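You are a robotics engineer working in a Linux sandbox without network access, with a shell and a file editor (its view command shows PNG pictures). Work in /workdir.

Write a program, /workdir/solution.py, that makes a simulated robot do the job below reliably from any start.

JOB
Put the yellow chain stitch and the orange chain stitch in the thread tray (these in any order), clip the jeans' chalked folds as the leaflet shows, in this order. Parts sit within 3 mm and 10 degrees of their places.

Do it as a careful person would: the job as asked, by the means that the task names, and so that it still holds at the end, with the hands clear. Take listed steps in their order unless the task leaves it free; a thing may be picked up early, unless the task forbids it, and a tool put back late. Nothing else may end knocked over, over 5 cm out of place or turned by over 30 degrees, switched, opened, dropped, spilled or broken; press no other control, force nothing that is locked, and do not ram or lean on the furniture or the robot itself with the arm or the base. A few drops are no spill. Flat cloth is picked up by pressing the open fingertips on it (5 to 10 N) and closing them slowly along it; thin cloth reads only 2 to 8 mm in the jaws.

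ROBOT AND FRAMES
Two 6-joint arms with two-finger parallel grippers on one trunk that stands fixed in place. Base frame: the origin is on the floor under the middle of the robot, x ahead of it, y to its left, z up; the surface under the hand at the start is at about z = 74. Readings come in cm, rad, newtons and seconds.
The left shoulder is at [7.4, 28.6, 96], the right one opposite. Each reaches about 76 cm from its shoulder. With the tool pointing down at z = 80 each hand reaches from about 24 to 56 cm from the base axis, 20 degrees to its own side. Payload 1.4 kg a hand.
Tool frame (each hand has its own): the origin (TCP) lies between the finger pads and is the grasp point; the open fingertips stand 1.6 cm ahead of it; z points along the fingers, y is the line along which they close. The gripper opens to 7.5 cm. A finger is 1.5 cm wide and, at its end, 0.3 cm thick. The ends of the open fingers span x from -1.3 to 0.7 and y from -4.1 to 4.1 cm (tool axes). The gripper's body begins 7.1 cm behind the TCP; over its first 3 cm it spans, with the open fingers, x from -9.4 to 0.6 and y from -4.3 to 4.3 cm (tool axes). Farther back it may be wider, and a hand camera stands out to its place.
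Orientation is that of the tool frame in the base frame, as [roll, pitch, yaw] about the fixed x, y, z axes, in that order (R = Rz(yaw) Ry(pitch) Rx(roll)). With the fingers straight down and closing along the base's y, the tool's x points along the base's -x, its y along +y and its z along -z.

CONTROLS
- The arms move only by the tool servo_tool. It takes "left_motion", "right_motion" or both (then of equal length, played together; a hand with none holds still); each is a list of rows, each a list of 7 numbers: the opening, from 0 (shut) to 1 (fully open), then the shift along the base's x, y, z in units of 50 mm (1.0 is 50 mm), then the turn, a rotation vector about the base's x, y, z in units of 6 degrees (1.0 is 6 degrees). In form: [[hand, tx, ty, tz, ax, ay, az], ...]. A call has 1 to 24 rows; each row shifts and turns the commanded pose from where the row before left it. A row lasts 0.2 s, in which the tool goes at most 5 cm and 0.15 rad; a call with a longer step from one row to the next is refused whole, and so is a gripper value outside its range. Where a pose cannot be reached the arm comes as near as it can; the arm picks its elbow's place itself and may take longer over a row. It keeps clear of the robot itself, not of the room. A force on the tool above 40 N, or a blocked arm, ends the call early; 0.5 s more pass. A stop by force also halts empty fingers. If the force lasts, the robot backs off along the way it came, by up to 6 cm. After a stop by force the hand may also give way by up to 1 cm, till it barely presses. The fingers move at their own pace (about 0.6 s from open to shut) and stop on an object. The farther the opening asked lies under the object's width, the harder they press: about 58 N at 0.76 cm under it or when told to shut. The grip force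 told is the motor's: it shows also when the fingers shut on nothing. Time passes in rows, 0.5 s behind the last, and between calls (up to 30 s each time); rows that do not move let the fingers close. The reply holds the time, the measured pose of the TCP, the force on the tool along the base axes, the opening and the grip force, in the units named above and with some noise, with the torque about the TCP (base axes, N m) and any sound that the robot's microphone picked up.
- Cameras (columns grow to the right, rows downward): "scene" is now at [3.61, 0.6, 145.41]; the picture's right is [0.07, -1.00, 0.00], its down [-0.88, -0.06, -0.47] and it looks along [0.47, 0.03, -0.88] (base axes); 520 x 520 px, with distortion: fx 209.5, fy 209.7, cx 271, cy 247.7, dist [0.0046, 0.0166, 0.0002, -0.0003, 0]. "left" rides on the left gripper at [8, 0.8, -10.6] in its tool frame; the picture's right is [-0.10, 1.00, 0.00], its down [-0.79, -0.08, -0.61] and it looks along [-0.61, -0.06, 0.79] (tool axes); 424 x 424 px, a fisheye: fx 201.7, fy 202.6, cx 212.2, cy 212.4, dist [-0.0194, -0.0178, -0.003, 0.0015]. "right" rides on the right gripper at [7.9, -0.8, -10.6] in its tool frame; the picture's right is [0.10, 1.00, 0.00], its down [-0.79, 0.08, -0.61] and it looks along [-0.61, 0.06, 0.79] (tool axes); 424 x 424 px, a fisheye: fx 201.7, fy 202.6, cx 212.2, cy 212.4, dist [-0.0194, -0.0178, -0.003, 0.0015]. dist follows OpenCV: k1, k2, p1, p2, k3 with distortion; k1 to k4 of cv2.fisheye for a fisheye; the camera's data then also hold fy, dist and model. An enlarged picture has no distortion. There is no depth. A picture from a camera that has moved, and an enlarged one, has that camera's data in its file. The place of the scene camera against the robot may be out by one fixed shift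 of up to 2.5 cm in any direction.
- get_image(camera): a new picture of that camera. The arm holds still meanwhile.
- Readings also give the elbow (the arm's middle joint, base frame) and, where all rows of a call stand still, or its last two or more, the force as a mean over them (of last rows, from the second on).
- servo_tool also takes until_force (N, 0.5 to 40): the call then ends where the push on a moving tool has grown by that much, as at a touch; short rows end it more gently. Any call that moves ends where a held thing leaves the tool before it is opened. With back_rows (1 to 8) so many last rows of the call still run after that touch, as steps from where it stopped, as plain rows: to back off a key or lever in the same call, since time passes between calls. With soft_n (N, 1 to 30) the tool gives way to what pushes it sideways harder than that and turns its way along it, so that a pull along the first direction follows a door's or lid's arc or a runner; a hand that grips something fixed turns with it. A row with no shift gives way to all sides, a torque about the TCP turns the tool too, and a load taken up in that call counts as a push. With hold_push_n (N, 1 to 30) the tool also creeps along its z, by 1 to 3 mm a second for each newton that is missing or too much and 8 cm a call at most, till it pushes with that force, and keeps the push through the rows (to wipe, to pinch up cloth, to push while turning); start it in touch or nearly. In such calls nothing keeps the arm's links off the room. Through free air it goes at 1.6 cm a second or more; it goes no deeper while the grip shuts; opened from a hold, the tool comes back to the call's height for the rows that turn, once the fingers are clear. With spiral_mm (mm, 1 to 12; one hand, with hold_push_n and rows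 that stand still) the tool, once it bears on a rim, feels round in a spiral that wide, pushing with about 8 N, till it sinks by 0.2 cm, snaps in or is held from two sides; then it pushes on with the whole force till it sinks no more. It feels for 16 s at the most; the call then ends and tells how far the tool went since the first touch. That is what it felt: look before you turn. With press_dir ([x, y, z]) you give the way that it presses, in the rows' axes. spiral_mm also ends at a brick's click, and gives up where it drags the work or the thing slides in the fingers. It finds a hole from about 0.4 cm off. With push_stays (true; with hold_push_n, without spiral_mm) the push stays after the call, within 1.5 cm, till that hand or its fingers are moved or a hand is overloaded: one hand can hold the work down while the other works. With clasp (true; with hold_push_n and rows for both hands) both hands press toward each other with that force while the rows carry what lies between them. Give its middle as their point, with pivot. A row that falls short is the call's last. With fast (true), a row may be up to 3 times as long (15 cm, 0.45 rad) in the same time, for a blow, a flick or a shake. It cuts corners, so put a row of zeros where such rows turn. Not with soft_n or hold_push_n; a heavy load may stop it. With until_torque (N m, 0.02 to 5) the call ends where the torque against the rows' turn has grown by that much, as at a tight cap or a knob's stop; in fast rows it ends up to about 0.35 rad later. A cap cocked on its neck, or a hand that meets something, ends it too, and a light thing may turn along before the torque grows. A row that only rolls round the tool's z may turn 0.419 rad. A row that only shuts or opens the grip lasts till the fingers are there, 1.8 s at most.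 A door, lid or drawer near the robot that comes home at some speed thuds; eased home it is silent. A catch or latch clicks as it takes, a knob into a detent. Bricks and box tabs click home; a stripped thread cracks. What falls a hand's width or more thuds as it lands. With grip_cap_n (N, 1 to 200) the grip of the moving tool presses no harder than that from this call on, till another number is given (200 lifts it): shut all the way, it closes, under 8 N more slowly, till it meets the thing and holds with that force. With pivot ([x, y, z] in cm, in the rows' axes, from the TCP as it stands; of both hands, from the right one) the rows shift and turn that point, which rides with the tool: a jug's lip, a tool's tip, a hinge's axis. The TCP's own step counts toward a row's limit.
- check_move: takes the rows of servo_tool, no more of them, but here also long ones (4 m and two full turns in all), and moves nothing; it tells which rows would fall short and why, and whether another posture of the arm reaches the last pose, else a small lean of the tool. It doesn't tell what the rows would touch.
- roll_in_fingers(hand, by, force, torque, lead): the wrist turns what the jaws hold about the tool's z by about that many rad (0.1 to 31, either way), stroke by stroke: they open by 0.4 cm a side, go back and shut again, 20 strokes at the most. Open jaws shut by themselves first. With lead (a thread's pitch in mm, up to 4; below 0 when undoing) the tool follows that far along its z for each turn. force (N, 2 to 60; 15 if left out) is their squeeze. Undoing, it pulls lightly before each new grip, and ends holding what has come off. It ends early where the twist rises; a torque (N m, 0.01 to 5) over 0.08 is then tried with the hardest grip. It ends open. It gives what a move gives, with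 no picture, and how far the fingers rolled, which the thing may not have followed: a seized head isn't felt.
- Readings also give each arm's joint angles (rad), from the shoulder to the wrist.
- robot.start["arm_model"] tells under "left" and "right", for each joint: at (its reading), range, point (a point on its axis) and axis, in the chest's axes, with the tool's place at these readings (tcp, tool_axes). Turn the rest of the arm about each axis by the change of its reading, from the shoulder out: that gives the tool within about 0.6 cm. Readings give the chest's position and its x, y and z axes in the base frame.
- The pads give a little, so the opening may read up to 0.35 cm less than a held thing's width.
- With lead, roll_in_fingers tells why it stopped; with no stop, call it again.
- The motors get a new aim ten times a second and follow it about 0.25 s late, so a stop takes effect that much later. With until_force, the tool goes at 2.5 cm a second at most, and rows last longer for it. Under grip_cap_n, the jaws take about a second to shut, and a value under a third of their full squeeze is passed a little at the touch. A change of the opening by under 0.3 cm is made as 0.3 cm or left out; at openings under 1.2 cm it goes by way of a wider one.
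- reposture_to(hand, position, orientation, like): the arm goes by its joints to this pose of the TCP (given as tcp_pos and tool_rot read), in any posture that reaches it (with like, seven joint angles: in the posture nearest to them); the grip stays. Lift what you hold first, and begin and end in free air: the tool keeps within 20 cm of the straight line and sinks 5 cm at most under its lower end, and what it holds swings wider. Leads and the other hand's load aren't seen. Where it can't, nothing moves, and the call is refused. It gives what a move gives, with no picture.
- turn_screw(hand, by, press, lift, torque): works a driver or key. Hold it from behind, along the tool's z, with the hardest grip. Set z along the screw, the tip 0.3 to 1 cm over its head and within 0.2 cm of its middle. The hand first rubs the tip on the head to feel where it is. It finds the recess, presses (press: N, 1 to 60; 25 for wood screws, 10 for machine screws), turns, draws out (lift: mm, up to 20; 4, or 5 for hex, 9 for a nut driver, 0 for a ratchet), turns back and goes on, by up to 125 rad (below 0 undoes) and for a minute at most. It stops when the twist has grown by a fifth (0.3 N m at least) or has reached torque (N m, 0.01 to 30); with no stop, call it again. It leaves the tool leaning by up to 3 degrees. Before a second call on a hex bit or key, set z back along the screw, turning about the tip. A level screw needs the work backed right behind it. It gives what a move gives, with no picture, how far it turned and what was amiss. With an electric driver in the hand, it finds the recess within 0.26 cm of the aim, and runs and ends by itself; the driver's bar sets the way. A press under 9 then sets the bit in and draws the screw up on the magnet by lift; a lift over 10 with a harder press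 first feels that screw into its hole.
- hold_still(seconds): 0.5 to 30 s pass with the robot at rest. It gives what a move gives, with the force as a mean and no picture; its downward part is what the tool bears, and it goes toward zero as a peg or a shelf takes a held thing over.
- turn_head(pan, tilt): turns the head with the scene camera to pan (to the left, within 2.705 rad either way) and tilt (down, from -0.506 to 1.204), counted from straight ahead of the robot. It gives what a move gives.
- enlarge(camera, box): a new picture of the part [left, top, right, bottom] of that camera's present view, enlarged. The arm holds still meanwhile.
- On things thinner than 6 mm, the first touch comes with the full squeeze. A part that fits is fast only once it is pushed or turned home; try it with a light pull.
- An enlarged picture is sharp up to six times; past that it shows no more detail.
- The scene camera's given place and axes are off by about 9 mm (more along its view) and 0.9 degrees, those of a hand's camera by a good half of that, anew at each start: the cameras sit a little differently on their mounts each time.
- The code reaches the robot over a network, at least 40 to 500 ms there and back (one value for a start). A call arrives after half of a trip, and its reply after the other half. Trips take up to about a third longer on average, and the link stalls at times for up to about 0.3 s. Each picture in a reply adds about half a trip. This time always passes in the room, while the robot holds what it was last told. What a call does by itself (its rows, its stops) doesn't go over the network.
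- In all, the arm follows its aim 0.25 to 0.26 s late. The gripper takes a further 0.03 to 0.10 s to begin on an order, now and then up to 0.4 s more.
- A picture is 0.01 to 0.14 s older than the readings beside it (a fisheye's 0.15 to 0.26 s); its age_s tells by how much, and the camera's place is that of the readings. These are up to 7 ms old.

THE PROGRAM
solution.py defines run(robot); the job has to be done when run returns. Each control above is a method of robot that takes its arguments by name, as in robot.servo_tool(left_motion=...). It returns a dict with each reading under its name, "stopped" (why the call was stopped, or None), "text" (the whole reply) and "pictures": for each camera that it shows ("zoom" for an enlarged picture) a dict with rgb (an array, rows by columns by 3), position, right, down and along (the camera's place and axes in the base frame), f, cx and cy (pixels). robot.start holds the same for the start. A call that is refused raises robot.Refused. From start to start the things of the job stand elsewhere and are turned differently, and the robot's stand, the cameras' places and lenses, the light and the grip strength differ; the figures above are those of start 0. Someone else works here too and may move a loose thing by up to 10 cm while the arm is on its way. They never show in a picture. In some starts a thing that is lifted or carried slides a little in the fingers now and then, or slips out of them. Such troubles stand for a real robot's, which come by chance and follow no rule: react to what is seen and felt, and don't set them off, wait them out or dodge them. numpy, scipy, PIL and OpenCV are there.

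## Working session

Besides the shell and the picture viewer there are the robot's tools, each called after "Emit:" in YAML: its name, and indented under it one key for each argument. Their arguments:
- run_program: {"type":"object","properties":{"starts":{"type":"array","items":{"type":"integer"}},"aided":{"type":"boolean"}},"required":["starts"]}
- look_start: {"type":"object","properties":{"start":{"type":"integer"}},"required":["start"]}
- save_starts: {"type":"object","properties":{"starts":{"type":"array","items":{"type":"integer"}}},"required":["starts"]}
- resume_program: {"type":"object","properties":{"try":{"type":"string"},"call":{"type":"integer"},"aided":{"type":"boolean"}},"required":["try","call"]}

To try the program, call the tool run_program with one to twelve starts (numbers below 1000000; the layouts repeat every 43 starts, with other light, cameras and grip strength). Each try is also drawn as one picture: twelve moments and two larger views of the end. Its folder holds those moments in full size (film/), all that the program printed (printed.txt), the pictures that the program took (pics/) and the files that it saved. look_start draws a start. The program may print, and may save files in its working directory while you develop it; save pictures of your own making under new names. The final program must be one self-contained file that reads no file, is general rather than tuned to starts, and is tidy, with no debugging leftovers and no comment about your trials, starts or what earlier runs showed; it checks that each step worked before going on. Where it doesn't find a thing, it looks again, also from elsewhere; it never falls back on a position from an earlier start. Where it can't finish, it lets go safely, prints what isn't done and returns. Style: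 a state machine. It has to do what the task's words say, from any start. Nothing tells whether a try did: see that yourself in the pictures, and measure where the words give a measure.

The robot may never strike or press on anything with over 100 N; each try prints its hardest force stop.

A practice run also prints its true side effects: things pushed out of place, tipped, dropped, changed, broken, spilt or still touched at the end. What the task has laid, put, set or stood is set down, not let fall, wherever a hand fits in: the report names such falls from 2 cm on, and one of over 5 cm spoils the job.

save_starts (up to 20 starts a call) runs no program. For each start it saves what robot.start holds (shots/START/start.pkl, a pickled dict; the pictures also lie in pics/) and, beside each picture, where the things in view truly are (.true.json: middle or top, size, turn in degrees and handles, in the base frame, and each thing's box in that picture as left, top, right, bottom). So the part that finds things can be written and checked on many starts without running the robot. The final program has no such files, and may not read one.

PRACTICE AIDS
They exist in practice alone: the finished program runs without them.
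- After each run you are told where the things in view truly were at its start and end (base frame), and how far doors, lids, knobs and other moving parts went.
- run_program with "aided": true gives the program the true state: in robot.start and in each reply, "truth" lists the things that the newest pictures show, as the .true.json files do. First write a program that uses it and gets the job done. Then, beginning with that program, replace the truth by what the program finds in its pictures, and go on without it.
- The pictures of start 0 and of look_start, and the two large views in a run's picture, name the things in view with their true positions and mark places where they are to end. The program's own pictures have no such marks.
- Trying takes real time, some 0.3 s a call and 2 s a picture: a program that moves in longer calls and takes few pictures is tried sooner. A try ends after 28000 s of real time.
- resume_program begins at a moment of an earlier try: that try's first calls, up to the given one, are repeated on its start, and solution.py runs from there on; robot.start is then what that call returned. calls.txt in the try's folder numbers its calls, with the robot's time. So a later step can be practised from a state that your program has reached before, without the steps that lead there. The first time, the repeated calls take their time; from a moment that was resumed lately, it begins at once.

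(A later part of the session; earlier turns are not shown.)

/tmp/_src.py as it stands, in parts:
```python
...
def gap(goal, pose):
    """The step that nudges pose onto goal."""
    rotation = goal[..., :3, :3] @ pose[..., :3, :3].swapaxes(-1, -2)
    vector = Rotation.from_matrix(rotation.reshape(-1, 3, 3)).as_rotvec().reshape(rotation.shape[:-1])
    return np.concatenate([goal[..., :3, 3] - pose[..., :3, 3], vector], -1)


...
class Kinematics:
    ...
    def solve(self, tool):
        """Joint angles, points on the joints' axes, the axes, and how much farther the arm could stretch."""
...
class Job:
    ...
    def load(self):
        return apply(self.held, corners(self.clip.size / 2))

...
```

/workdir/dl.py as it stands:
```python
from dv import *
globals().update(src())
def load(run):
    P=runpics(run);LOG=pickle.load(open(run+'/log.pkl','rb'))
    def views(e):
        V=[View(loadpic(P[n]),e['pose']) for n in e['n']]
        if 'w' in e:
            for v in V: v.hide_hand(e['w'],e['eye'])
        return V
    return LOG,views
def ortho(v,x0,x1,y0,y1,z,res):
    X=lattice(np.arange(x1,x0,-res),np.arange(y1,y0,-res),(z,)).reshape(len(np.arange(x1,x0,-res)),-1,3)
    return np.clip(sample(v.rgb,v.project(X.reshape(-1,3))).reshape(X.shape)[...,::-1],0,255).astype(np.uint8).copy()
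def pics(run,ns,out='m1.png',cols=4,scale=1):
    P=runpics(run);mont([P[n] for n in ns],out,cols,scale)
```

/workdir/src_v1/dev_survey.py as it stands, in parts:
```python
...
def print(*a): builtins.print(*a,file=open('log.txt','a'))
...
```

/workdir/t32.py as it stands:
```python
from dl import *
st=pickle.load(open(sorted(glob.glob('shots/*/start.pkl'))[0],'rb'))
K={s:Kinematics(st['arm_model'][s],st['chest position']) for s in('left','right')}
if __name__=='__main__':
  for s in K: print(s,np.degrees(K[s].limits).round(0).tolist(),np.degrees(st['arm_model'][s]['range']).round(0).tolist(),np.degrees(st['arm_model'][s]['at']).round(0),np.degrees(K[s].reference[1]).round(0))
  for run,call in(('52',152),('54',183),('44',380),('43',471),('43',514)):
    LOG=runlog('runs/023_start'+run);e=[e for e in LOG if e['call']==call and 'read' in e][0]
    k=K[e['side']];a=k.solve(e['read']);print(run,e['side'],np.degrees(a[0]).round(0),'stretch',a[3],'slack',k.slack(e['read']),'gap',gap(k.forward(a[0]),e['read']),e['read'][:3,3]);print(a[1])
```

```bash
cd /workdir && cat > t35.py <<'E'
from t32 import *
import sys
M=pickle.load(open(sys.argv[1]+'/moves.pkl','rb'));a,b=map(int,sys.argv[2:4]);prev={}
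np.set_printoptions(precision=2,suppress=True,linewidth=220,formatter={'float':lambda x:'%5.2f'%x})
for m in M:
    k=K[m['side']];qc,qr=(np.degrees(k.solve(m[n])[0]) for n in('command','read'))
    p=prev.get(m['side'],(qc,qr));prev[m['side']]=(qc,qr)
    if a<=m['call']<=b: print(m['call'],m['state'][:5],m['side'][0],'%2d'%m['n'],'dcmd',np.clip(qc-p[0],-9,9),'dq',np.clip(qr-p[1],-9,9),'lead',qc-qr,'xyz',m['true'][:3,3],gap(m['command'],m['read'])[:3])
E
python t35.py runs/025_start12 150 182; grep CHECK runs/025_start12/log.txt | cut -c1-100
```

```text
151 reach l 40 dcmd [-9.00  9.00 -9.00 -9.00  9.00 -9.00] dq [-9.00  9.00 -9.00 -9.00  9.00 -9.00] lead [-0.34  0.89 -1.28  0.34  0.56  0.15] xyz [-10.45 -24.73 83.01] [-0.03 -0.27 -0.16]
152 reach l  0 dcmd [ 0.34 -0.89  1.30 -0.36 -0.56 -0.15] dq [ 0.00  0.00  0.02 -0.02  0.00  0.00] lead [ 0.00  0.00  0.00  0.00  0.00  0.00] xyz [-10.45 -24.73 83.00] [ 0.00  0.00  0.00]
155 grip_ l  7 dcmd [-0.44  2.29  3.46 -6.01  0.47 -0.13] dq [-0.59  2.37  3.50 -6.63  0.69 -0.44] lead [ 0.15 -0.08 -0.04  0.61 -0.23  0.31] xyz [-10.42 -25.24 79.31] [-0.05  0.25  0.03]
156 grip_ l  2 dcmd [ 0.07 -0.86  1.62 -0.79 -0.02  0.07] dq [ 0.05 -0.08  1.74 -0.76  0.00  0.07] lead [ 0.17 -0.86 -0.15  0.58 -0.25  0.31] xyz [-10.65 -24.80 78.58] [ 0.11  0.01  0.82]
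157 grip_ l  2 dcmd [ 0.04  0.55 -2.59  2.02 -0.01  0.05] dq [ 0.04 -0.10 -2.52  1.65  0.02  0.04] lead [ 0.17 -0.20 -0.22  0.94 -0.28  0.32] xyz [-10.32 -25.22 79.82] [-0.06  0.27  0.21]
158 grip_ l  2 dcmd [-0.02 -0.74  2.37 -1.62  0.01 -0.02] dq [-0.06  0.11  1.17 -0.62  0.02 -0.02] lead [ 0.21 -1.05  0.98 -0.06 -0.29  0.31] xyz [-10.54 -24.98 79.18] [ 0.02  0.22  0.47]
159 grip_ l  2 dcmd [ 0.00  0.00  0.00  0.00  0.00  0.00] dq [ 0.00 -0.13  0.32 -0.40  0.01  0.34] lead [ 0.21 -0.93  0.66  0.34 -0.30 -0.04] xyz [-10.51 -24.99 79.16] [-0.01  0.23  0.48]
161 carry l 36 dcmd [ 9.00 -9.00  9.00  6.08 -9.00  9.00] dq [ 9.00 -9.00  9.00  5.61 -9.00  9.00] lead [ 0.21  0.25 -0.45  0.81 -0.06  0.26] xyz [ 0.10 12.35 84.45] [-0.10  0.15  0.00]
162 feed_ l  0 dcmd [-0.21 -0.31  0.56 -0.92  0.07 -0.39] dq [-0.00 -0.06  0.11 -0.11  0.01 -0.13] lead [ 0.00  0.00  0.00  0.00  0.00  0.00] xyz [ 0.09 12.35 84.45] [ 0.00  0.00  0.00]
166 feed_ l  2 dcmd [ 0.25 -0.19  0.32  0.01 -0.02  0.29] dq [ 0.23  0.02  0.47 -0.07 -0.03  0.36] lead [ 0.02 -0.21 -0.15  0.08  0.01 -0.07] xyz [-0.12 12.53 84.25] [ 0.09  0.02  0.22]
167 feed_ l  2 dcmd [ 0.08  0.08 -0.56  0.53 -0.00  0.09] dq [ 0.10  0.02 -0.32  0.46 -0.01  0.12] lead [-0.00 -0.15 -0.39  0.14  0.01 -0.10] xyz [-0.12 12.61 84.38] [ 0.17 -0.01  0.28]
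168 feed_ l  2 dcmd [-0.01  0.62  0.36 -0.98  0.00 -0.01] dq [ 0.05  0.51  0.04 -0.78  0.00  0.02] lead [-0.06 -0.04 -0.07 -0.06  0.01 -0.13] xyz [ 0.09 12.63 83.99] [ 0.05 -0.04  0.06]
169 feed_ l  2 dcmd [-0.06  0.22  1.05 -1.30  0.00 -0.07] dq [-0.05  0.15  1.32 -1.50  0.00 -0.05] lead [-0.07  0.03 -0.34  0.14  0.01 -0.14] xyz [-0.06 12.60 83.34] [ 0.11 -0.05  0.12]
170 feed_ l  2 dcmd [-0.01  0.51  0.55 -1.07  0.00 -0.01] dq [-0.05  0.49  0.46 -0.98  0.00 -0.06] lead [-0.03  0.05 -0.26  0.06  0.01 -0.10] xyz [-0.02 12.56 82.79] [ 0.10 -0.03  0.07]
171 feed_ l  2 dcmd [ 0.03  0.20  0.29 -0.48 -0.00  0.03] dq [ 0.06  0.09  0.30 -0.35 -0.00  0.07] lead [-0.07  0.16 -0.26 -0.07  0.01 -0.14] xyz [-0.05 12.61 82.60] [ 0.12 -0.06 -0.01]
172 set_c l  0 dcmd [ 0.07 -0.15  0.27  0.05 -0.01  0.14] dq [ 0.00  0.01  0.01 -0.02  0.00  0.00] lead [ 0.00  0.00  0.00  0.00  0.00  0.00] xyz [-0.05 12.61 82.59] [ 0.00  0.00  0.00]
176 set_c l  2 dcmd [-0.08  0.39  0.16 -0.60  0.00 -0.10] dq [-0.09  0.53  0.16 -0.67  0.00 -0.07] lead [ 0.00 -0.14 -0.00  0.07  0.00 -0.03] xyz [-0.03 12.58 82.12] [ 0.00  0.00  0.10]
177 set_c l  2 dcmd [ 0.00  0.78  0.82 -1.60  0.00  0.00] dq [ 0.03  0.23  0.41 -0.69 -0.05 -0.10] lead [-0.03  0.41  0.41 -0.83  0.06  0.07] xyz [-0.04 12.59 81.79] [ 0.01 -0.01 -0.47]
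178 set_c l  2 dcmd [ 0.00  0.82  0.74 -1.57  0.00  0.00] dq [-0.01 -0.16  0.43 -0.49 -0.22 -0.12] lead [-0.02  1.39  0.72 -1.91  0.27  0.19] xyz [-0.06 12.52 81.75] [ 0.03  0.06 -1.33]
179 set_c l  2 dcmd [ 0.00 -0.85 -0.77  1.62  0.00  0.00] dq [ 0.03 -0.06 -0.03  0.04 -0.05 -0.10] lead [-0.05  0.60 -0.02 -0.33  0.33  0.29] xyz [-0.05 12.53 81.81] [ 0.02  0.05 -0.46]
180 relea l  2 dcmd [ 0.00  0.00  0.00  0.00  0.00  0.00] dq [ 0.07 -0.04 -0.11  0.33  0.05  0.05] lead [-0.12  0.65  0.09 -0.66  0.28  0.24] xyz [-0.10 12.60 81.88] [ 0.07 -0.02 -0.53]
181 relea l  8 dcmd [ 0.11 -3.83 -5.34  9.00 -0.26 -0.25] dq [-0.12 -2.61 -4.81  7.93 -0.36  0.14] lead [ 0.10 -0.58 -0.43  0.50  0.38 -0.15] xyz [-0.22 12.41 85.80] [ 0.12  0.18  0.59]
190   CHECK red [-0.03 12.08 79.95] S-88/2 m0.94 placed 1 TRUE [ 0.  12.1 80. ] yaw -90 tilt 0
227   CHECK red [ 0.05  7.9  79.98] S91/0 m0.94 placed 2 TRUE [ 0.   7.9 80. ] yaw 90 tilt 0
261   CHECK red [-10.98 -12.89  79.93] S89/1 m0.97 placed 2 TRUE [-11.  -12.9  80. ] yaw 89 tilt 1
296   CHECK red [ 0.09  3.61 79.96] S94/1 m0.97 placed 3 TRUE [ 0.   3.6 80. ] yaw 90 tilt 0
332   CHECK red [ 0.05 -0.52 79.98] S-88/0 m0.94 placed 4 TRUE [ 0.  -0.5 80. ] yaw -90 tilt 0
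372   CHECK red [ 0.05 -4.71 79.95] S91/0 m0.97 placed 5 TRUE [ 0.  -4.7 80. ] yaw 90 tilt 0
409   CHECK green [ 7.77 12.3  79.48] S90/2 m0.90 placed 6 TRUE [ 7.8 12.3 79.5] yaw 90 tilt 0
448   CHECK green [ 7.89  7.31 79.44] S92/1 m0.94 placed 7 TRUE [ 7.9  7.3 79.5] yaw 90 tilt 0
492   CHECK green [-7.72 12.24 79.45] S91/1 m0.91 placed 8 TRUE [-7.7 12.2 79.5] yaw -90 tilt 0
527   CHECK green [-7.74  7.46 79.52] S90/1 m0.94 placed 8 TRUE [-7.7  7.5 79.5] yaw 90 tilt 0
```

```bash
cd /workdir && ls && wc -l src/* && cat build.sh && cat /tmp/x.py && cat src/a_geometry.py src/b_view.py
```

```text
all.pkl
am.py
ba0.pkl
ba0.py
body.py
build.sh
cal0.py
dl.py
dv.py
ed.py
fake.py
fit0.py
kin.py
lib0.py
lib1.py
m1.png
m2.png
m_l.png
m_r.png
m_scene.png
mont.py
off.py
ov.py
pics
resid.py
runs
runs_004_start0.pkl
runs_004_start0_b.pkl
runs_004_start3.pkl
runs_004_start3_b.pkl
shots
solution.py
src
src_v1
start0
summ.py
t1.py
t10.py
t11.py
t12.py
t13.py
t14.py
t15.py
t16.py
t17.py
t18.py
t19.py
t2.py
t20.py
t21.py
t22.py
t23.py
t3.py
t30.py
t31.py
t32.py
t33.py
t34.py
t35.py
t4.py
t5.py
t6.py
t7.py
t8.py
t9.py
th0.pkl
th0.txt
th3.pkl
  130 src/a_geometry.py
  255 src/b_view.py
  298 src/c_arm.py
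   63 src/d_terrain.py
   83 src/dev_survey.py
   99 src/dev_wrap.py
  165 src/e_clips.py
   55 src/f_threads.py
  129 src/g_plan.py
  175 src/h_station.py
  433 src/i_job.py
 1885 total
#!/bin/bash
# build.sh [extra dev lines]  |  build.sh final
cd /workdir
if [ "$1" = final ]; then cat src/[a-z]_*.py > solution.py; else cat src/[a-z]_*.py src/dev_wrap.py > solution.py; echo -e "$1" >> solution.py; fi
python -c "import solution" && wc -l solution.py
DEV.stop=lambda j,n:j.tries['get the threads into the tray']>14 or DEV.spy.calls>520
DEV.verbose=True
"""Pull two chain stitches out of a pair of jeans, lay them in the tray, then clip the chalked folds.

Lengths are in cm. Poses are 4x4 matrices in the board frame: x and y count from the middle of
the board (+y towards the tray), z from the floor. The board's printed grid and the jeans' marks
locate every picture, and these located pictures calibrate the arms as the job goes on.
"""
import copy
import itertools
from collections import Counter, namedtuple

import cv2
import numpy as np
from scipy.ndimage import gaussian_filter1d, maximum_filter1d, minimum_filter1d
from scipy.optimize import least_squares
from scipy.sparse.csgraph import connected_components
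from scipy.spatial.distance import cdist
from scipy.spatial.transform import Rotation

# ---------------------------------------------------------------- shapes of the things

TABLE_Z, MAT_Z, JEANS_Z = 74.0, 74.9, 77.7
WALL_Y = -64.0
MAT_HALF = (16.5, 36.5)
GRID_PITCH = (1.946, 1.974)
RACKS = ((12.0, -25.0), (9.0, -32.0))             # half length along x, y
RACK_TOP = 76.1
TRAY_Y, TRAY_HALF, TRAY_FLOOR, TRAY_RIM = 30.0, (13.1, 6.0), 75.3, 77.1
JEANS_SIDE = ((0, -9.3), (2.5, -18), (15, -18), (15.3, -4), (15, 3), (13.5, 11), (13.4, 15))
JEANS_SHAPE = JEANS_SIDE + tuple((-x, y) for x, y in JEANS_SIDE[:0:-1])
FOLDS = ((0.0, -8.0, 14.3, 79.6), (7.8, 4.0, 14.3, 78.9), (-7.8, 4.0, 14.3, 78.9))   # x, y from, y to, top
SEAM_X, SEAM_END = 1.1, 10.65                     # where the chain stitches leave their seams
STRAND_CELL = 0.25
THREAD_LENGTH, THREAD_OPENING = 26.0, 2.2
CLIP_SIZE = {'red': np.array([1.5, 1.1, 4.6]), 'green': np.array([1.3, 1.1, 3.6])}   # along slot, across, up
JAW_LENGTH = {'red': 2.1, 'green': 1.5}
MARKS = {'red': [(0.0, 12.0 - 4.21 * k) for k in range(5)],
         'green': [(x, y) for x in (7.8, -7.8) for y in (12.2, 7.3)]}

FINGER_PROFILE = ((1.6, 0.25), (-0.4, 0.65), (-2.4, 1.4), (-5.4, 2.9), (-7.1, 2.9))   # tool z, thickness
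FINGER_FRONT = 0.65                               # tool x of the fingers' edge that faces the camera
FINGERTIPS = [(FINGER_FRONT, 0, FINGER_PROFILE[0][0])]
PINCH = np.array([0.0, 0.0, 0.95])                # where the fingers hold a thing, in the tool frame
FULL_OPENING, PAD_GIVE = 7.5, 0.06
UP = np.array([0.0, 0.0, 1.0])
RANDOM = np.random.default_rng(0)


# ---------------------------------------------------------------- poses

def turn(vector):
    """Rotation matrices for rotation vectors of any batch shape."""
    vector = np.asarray(vector, float)
    return Rotation.from_rotvec(vector.reshape(-1, 3).copy()).as_matrix().reshape(vector.shape + (3,))


def rigid(rotation=np.eye(3), position=(0, 0, 0)):
    position = np.asarray(position, float)
    pose = np.zeros(np.broadcast_shapes(rotation.shape[:-2], position.shape[:-1]) + (4, 4))
    pose[..., :3, :3], pose[..., :3, 3], pose[..., 3, 3] = rotation, position, 1
    return pose


def planar(place):
    """Poses for places (x, y, yaw)."""
    place = np.asarray(place, float)
    return rigid(turn(place * UP), place * (1, 1, 0))


def inverse(pose):
    return np.linalg.inv(pose)


def apply(pose, points):
    """Points (n, 3) carried by poses (..., 4, 4)."""
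    return np.asarray(points, float) @ pose[..., :3, :3].swapaxes(-1, -2) + pose[..., None, :3, 3]


def nudge(pose, step):
    """The pose shifted by step[:3] and turned about its own origin by step[3:]."""
    step = np.asarray(step, float)
    return rigid(turn(step[..., 3:]) @ pose[..., :3, :3], pose[..., :3, 3] + step[..., :3])


def gap(goal, pose):
    """The step that nudges pose onto goal."""
    rotation = goal[..., :3, :3] @ pose[..., :3, :3].swapaxes(-1, -2)
    vector = Rotation.from_matrix(rotation.reshape(-1, 3, 3)).as_rotvec().reshape(rotation.shape[:-1])
    return np.concatenate([goal[..., :3, 3] - pose[..., :3, 3], vector], -1)


def raised(pose, height):
    return rigid(position=np.multiply.outer(height, UP)) @ pose


def pointing(heading, tilt):
    """Tool rotation whose fingers lean from straight down by tilt towards heading (degrees)."""
    return (turn(np.multiply.outer(np.radians(heading), UP))
            @ turn(np.multiply.outer(np.radians(tilt), (0, -1, 0))) @ np.diag([-1.0, 1, -1]))


def dot(a, b):
    return (a * b).sum(-1)


def length(vector):
    return np.linalg.norm(vector, axis=-1)


def lattice(*axes):
    return np.stack(np.meshgrid(*axes, indexing='ij'), -1).reshape(-1, len(axes)).astype(float)


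def corners(half):
    return lattice(*[(-h, h) for h in half])


def hand_parts(opening):
    """Point clouds (tool frame) of the hand's convex parts that the hand's camera can see."""
    depths, thickness = np.array(FINGER_PROFILE[::-1]).T
    parts = []
    for side in (-1, 1):
        for levels in ((1.6, 1.0, 0.3, -0.4), (-0.4, -1.4, -2.4), (-2.4, -3.9, -5.4, -7.1)):
            parts.append(np.array([
                (x, side * (opening / 2 + y), z) for z in levels
                for x in np.linspace(FINGER_FRONT, z - 1.85, 2 + int((1.6 - z) * 0.7))
                for y in (0, np.interp(z, depths, thickness))]))
    parts.append(lattice(np.linspace(-9.4, 0.6, 6), np.linspace(-4.5, 4.5, 7), (-7.1, -10.1)))
    parts.append(lattice((-8.5, -4.4, -0.3), (-4, 0, 4), (-10.1, -15, -20, -25)))
    return parts


# ---------------------------------------------------------------- pictures and where they were taken

class View:
    """A picture with its lens and the camera's pose."""

    def __init__(self, picture, pose):
        self.picture, self.pose = picture, pose
        self.rgb = picture['rgb'].astype(np.float32)
        self.log = np.log(cv2.GaussianBlur(self.rgb, (0, 0), 0.7) + 10)
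        self.fisheye = picture.get('model') == 'fisheye'
        self.centre = np.array([picture['cx'], picture['cy']]) - 0.5
        self.clear = np.ones(self.rgb.shape[:2], np.float32)        # 1 where the picture shows the room
        if self.fisheye:
            self.clear[length(np.indices(self.clear.shape).T - self.centre) > len(self.clear) / 2 - 6] = 0

    def project(self, points, pose=None):
        x, y, z = np.moveaxis(apply(inverse(self.pose if pose is None else pose), points), -1, 0)
        lens = self.picture
        if self.fisheye:
            radius = np.hypot(x, y) + 1e-9
            angle = np.arctan2(radius, z)
            bend = np.polyval([*lens['dist'][::-1], 1], np.minimum(angle, 1.2) ** 2)
            scale = angle * bend / radius
        else:
            scale = 1 / np.maximum(z, 0.1)
        return np.stack([lens['f'] * x * scale, lens.get('fy', lens['f']) * y * scale], -1) + self.centre

    def pixels_per_cm(self, point):
        offset = apply(inverse(self.pose), [point])[0]
        return self.picture['f'] / (length(offset) if self.fisheye else max(offset[2], 1))

    def hit(self, pixels, terrain, heights):
        """Where the rays through pixels of an enlarged picture meet a height map."""
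        rays = np.c_[pixels - self.centre, np.full(len(pixels), self.picture['f'])] @ self.pose[:3, :3].T
        levels = np.arange(80, TABLE_Z - 0.1, -0.08)
        path = self.pose[:3, 3] + rays[:, None] * ((levels - self.pose[2, 3]) / np.minimum(rays[:, 2:], -1))[..., None]
        return path[np.arange(len(path)), (levels <= terrain.height(heights, path) + 0.1).argmax(1)]

    def paint(self, image, points, value, pose=None):
        """Fill the outline of a convex body."""
        pixels = np.clip(self.project(points, pose), -2000, 2000)
        cv2.fillConvexPoly(image, cv2.convexHull(np.round(pixels * 8).astype(np.int32)), value, shift=3)

    def footprint(self, points):
        """An image that is 1 within the outline of those points that lie ahead of the camera."""
        image, ahead = np.zeros_like(self.clear), apply(inverse(self.pose), points)[:, 2] > 1
        if ahead.any():
            self.paint(image, points[ahead], 1)
        return image

    def hide_hand(self, opening, eye):
        for part in hand_parts(opening):
            self.paint(self.clear, part, 0, eye)
        self.clear = cv2.erode(self.clear, np.ones((5, 5)), borderValue=0)

    def without(self, bodies):
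        """A copy of the view in which whatever lies behind these convex bodies does not count."""
        view = copy.copy(self)
        view.clear = self.clear * np.prod([1 - self.footprint(points) for points in bodies], 0, np.float32)
        return view

    def shows(self, points, pose=None):
        return sample(self.clear, self.project(points, pose)) > 0.99


def sample(image, pixels):
    """Image values at pixels (..., 2); zero outside the image."""
    count = pixels.size // 2
    flat = np.zeros((count // 1024 + 1, 1024, 2), np.float32)
    flat.reshape(-1, 2)[:count] = np.clip(pixels, -1e4, 1e4).reshape(-1, 2)
    values = cv2.remap(image, flat, None, cv2.INTER_LINEAR).reshape((-1,) + image.shape[2:])
    return values[:count].reshape(pixels.shape[:-1] + image.shape[2:])


def reported_pose(picture):
    axes = np.array([picture['right'], picture['down'], picture['along']], float).T
    return rigid(Rotation.from_matrix(axes).as_matrix(), picture['position'])


def along(segments, z, spacing):
    """Points on level segments, and the normals to their right."""
    points, normals = [], []
    for a, b in np.array(segments, float):
        count = max(1, round(length(b - a) / spacing))
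        points += [(*(a + (b - a) * (k + 0.5) / count), z) for k in range(count)]
        normals += [np.array([b[1] - a[1], a[0] - b[0], 0]) / length(b - a)] * count
    return np.array(points), np.array(normals)


def ring(polygon):
    return list(zip(polygon, polygon[1:] + polygon[:1]))


def rectangle(half_x, half_y, x=0.0, y=0.0):
    return [(x + half_x, y - half_y), (x + half_x, y + half_y), (x - half_x, y + half_y), (x - half_x, y - half_y)]


BRIGHT, RED, BLUE = np.full(3, 1 / 3), np.array([1.0, 0, 0]), np.array([-0.5, -0.5, 1])

# Outlines for a rough search: points, normals, and the colour that grows along the normals.
Outline = namedtuple('Outline', 'points normals colour')
MAT_OUTLINE = Outline(*along(ring(rectangle(*MAT_HALF)), MAT_Z, 2.5), BRIGHT * 2)
JEANS_OUTLINE = Outline(*along(ring(JEANS_SHAPE), MAT_Z + 1.4, 2.5), BLUE * -6)
TRAY_OUTLINE = Outline(*along(ring(rectangle(*TRAY_HALF)), TRAY_RIM - 1, 2.5), BRIGHT * -2)

# Lines for the exact fit: a step grows along the normal, a ridge is a bright line; width in cm.
Lines = namedtuple('Lines', 'points normals colour is_ridge width contrast on_jeans')
RIM_SIDES, RIM_ENDS = (Lines(*along(ring(rectangle(*MAT_HALF))[k::2], MAT_Z, 0.5), RED, False, 0.03, 0.04, False)
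                       for k in (0, 1))
GRID = Lines(*along([((k * GRID_PITCH[0], -35.5), (k * GRID_PITCH[0], 35.5)) for k in range(-8, 9)]
                    + [((-15.5, k * GRID_PITCH[1]), (15.5, k * GRID_PITCH[1])) for k in range(-18, 19)], MAT_Z, 0.5),
             BRIGHT, True, 0.05, 0.008, False)
WAISTBAND = Lines(*along([((a, 11.26), (b, 11.26)) for a, b in ((-12, -9), (-6.8, -2), (2, 6.8), (9, 12))],
                         JEANS_Z - 0.05, 0.15), BRIGHT, False, 0.2, 0.04, True)
CHALK = Lines(*along([((a, y), (a + 1.2, y)) for a in (-3, 1.8) for y in (12.0, 3.47, -0.53)], JEANS_Z - 0.05, 0.1),
              BRIGHT, True, 0.35, 0.03, True)
LINES = (GRID, RIM_SIDES, RIM_ENDS, WAISTBAND, CHALK)


def search(score, spread, batch=400):
    """Cross-entropy search for the best scoring parameters, which lie about spread from zero."""
    mean, covariance = np.zeros(len(spread)), np.diag(np.square(spread))
    for count in [3 * batch] + [batch] * (3 + int(1.4 * len(spread))):
        trials = RANDOM.multivariate_normal(mean, covariance, count)
        best = trials[np.argsort(score(trials) - length(trials / spread) ** 2)[-6 - batch // 16:]]
        mean, covariance = best.mean(0), 0.3 * covariance + np.cov(best.T)
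    return mean


def search_outlines(view, outlines, poses_for, spread):
    """Search for the parameters whose camera pose best fits the outlines.

    Returns the parameters, and the mean contrast across the outlines that are in sight (1 at best).
    """
    def contrast(poses):
        total, seen = 0, 0
        for (points, normals, _), image in zip(outlines, images):
            for reach in (0.7, 1.5, 3.0):
                inner, outer = (sample(image, view.project(points + normals * d, poses)) for d in (-reach, reach))
                valid = inner[..., 1] * outer[..., 1] > 0.99
                total = total + (np.tanh(outer[..., 0] - inner[..., 0]) * valid).sum(-1)
                seen = seen + valid.sum(-1)
        return total, seen

    images = [np.dstack([view.log @ outline.colour, view.clear]).astype(np.float32) for outline in outlines]
    mean = search(lambda trials: contrast(poses_for(trials))[0], spread)
    total, seen = contrast(poses_for(mean))
    return mean, total / max(seen, 60)


def unobstructed(view, lines, tray):
    """Which points of the lines the camera should see."""
    visible, camera = view.shows(lines.points), view.pose[:3, 3]
    if not lines.on_jeans:
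        for share in (0.1, 0.6):
            ray = lines.points + (camera - lines.points) * share * (JEANS_Z - MAT_Z) / (camera[2] - MAT_Z)
            visible &= (np.abs(ray[:, :2] - (0, -1.5)) > (15.3, 16.6)).any(1)
            visible &= (np.abs(apply(inverse(tray), ray)[:, :2]) > TRAY_HALF).any(1)
    return visible


Sighting = namedtuple('Sighting', 'view lines points pixels normals scale weights sought')


def find_lines(view, lines, tray, reach):
    """Look across each visible line point, reach cm to both sides, for the line itself."""
    visible = unobstructed(view, lines, tray)
    points, normals = lines.points[visible], lines.normals[visible]
    pixels = view.project(points)
    tangent = view.project(points + 0.01 * np.cross(UP, normals)) - pixels
    tangent /= length(tangent)[:, None] + 1e-12
    across = tangent[:, ::-1] * (-1, 1)
    scale = dot(view.project(points + 0.01 * normals) - pixels, across) * 100
    across *= (np.sign(scale) * np.maximum(0.5, np.abs(scale) * lines.width / 3))[:, None]
    scale = np.abs(scale)
    samples = np.maximum(3, reach * scale / length(across))
    offsets = np.arange(-int(samples.max(initial=3)) - 8, int(samples.max(initial=3)) + 9)
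    tracks = pixels[:, None] + offsets[:, None] * across[:, None]
    colours = sum(sample(view.rgb, tracks + k * tangent[:, None]) for k in (-2, -1, 0, 1, 2)) / 5 + 8
    profile = np.log(colours @ lines.colour)
    if lines.is_ridge:
        response = gaussian_filter1d(profile, 1.5, 1) - gaussian_filter1d(profile, 5, 1)
    else:
        response = gaussian_filter1d(profile, 2, 1, order=1)
    usable = minimum_filter1d(sample(view.clear, tracks), 9, 1) > 0.99
    if lines is GRID and len(points):
        tint = colours / colours.mean(2, keepdims=True)
        usable &= maximum_filter1d(length(tint - np.median(tint[:, len(offsets) // 2], 0)), 13, 1) < 0.2
        usable &= maximum_filter1d(profile, 17, 1) - minimum_filter1d(profile, 17, 1) < 0.5
    peak = (response * (usable & (np.abs(offsets) <= samples[:, None])))[:, 1:-1].argmax(1) + 1
    rows = np.arange(len(points))
    before, top, after = (response[rows, peak + k] for k in (-1, 0, 1))
    found = (top > lines.contrast) & (top >= before) & (top >= after) & usable[rows, peak] & (peak > 1)
    sought = (scale > (1.5 / lines.width if lines.on_jeans else 2)) & usable[:, len(offsets) // 2]
    found &= sought
    shift = offsets[peak] + 0.5 * (before - after) / np.minimum(before - 2 * top + after, -1e-9)
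    return Sighting(view, lines, points[found], (pixels + shift[:, None] * across)[found],
                    (across / dot(across, across)[:, None])[found], (scale / length(across))[found],
                    np.minimum(top / (3 * lines.contrast), 1)[found], sought.sum())


Fix = namedtuple('Fix', 'pose information good')


def fit_lines(views, spread, tray):
    """Refine the common camera pose of the views, whose standard deviation is spread, on the lines they show.

    The fix is good if a fair share of each kind of line then lies where it belongs.
    """
    def sight(reach):
        return [find_lines(view, lines, tray, reach) for view in views for lines in LINES]

    def misfit(sighting, step):
        return dot(sighting.view.project(sighting.points, nudge(start, step)) - sighting.pixels, sighting.normals)

    start, step, stiffness = views[0].pose, np.zeros(6), np.diag(spread ** -2.0)
    for reach, tolerance in ((0.9, 0.3), (0.9, 0.15), (0.6, 0.06), (0.15, 0.0)):
        sightings = sight(reach)
        weights = np.concatenate([s.weights for s in sightings]) / 8
        noise = np.maximum(1.2, tolerance * np.concatenate([s.scale for s in sightings]))
        errors, *nearby = (np.concatenate([misfit(s, step + e) for s in sightings]) for e in 1e-4 * np.eye(7, 6, -1))
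        slopes = (np.array(nearby) - errors).T * 1e4
        for _ in range(8):
            weighted = slopes.T * weights / (noise * (1 + (errors / noise) ** 2)) ** 2
            information = weighted @ slopes
            change = -np.linalg.solve(information + stiffness, weighted @ errors + stiffness @ step)
            step, errors = step + change, errors + slopes @ change
        for view in views:
            view.pose = nudge(start, step)

    tally = np.array([((np.abs(misfit(s, step)) < np.maximum(2, 0.08 * s.scale)).sum(),
                       len(s.points) if s.lines is GRID else s.sought) for s in sight(0.9)])
    hits, sought = tally.reshape(len(views), -1, 2).sum(0).T
    good = hits.sum() > 60 and hits[0] >= 0.45 * sought[0] - 10 and (hits >= 0.35 * sought - 8).all()
    return Fix(views[0].pose, information, good)


def find_fingertips(views, eye, opening):
    """The middle between the open fingertips in the camera's frame, from pictures with varied backgrounds."""
    def contrast(shifts):
        total = 0
        for view in views:
            pixels, ahead = (view.project(outline + d, rigid(position=shifts) @ eye) for d in (0, 0.01 * tangents))
            across = (ahead - pixels)[..., ::-1] * (-1, 1) / length(ahead - pixels)[..., None]
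            for reach in (1, 3, 9):
                step = sample(view.log, pixels + reach * across) - sample(view.log, pixels - reach * across)
                total = total + np.tanh(1.5 * length(step)).sum(-1)
        return total

    edge = np.array([(FINGER_FRONT, 0.6, -0.4), (FINGER_FRONT, 0.23, 1.6), (FINGER_FRONT, 0, 1.6),
                     (-0.3, 0, 1.6), (-2.3, 0, -0.4)]) + (0, opening / 2, 0)
    outline = np.vstack([np.linspace(a, b, 12)[1:-1] * (1, side, 1) for side in (-1, 1) for a, b in zip(edge, edge[1:])])
    tangents = np.repeat([(b - a) * (1, side, 1) for side in (-1, 1) for a, b in zip(edge, edge[1:])], 10, 0)
    return apply(inverse(rigid(position=search(contrast, np.full(3, 0.8))) @ eye), FINGERTIPS)[0]
```

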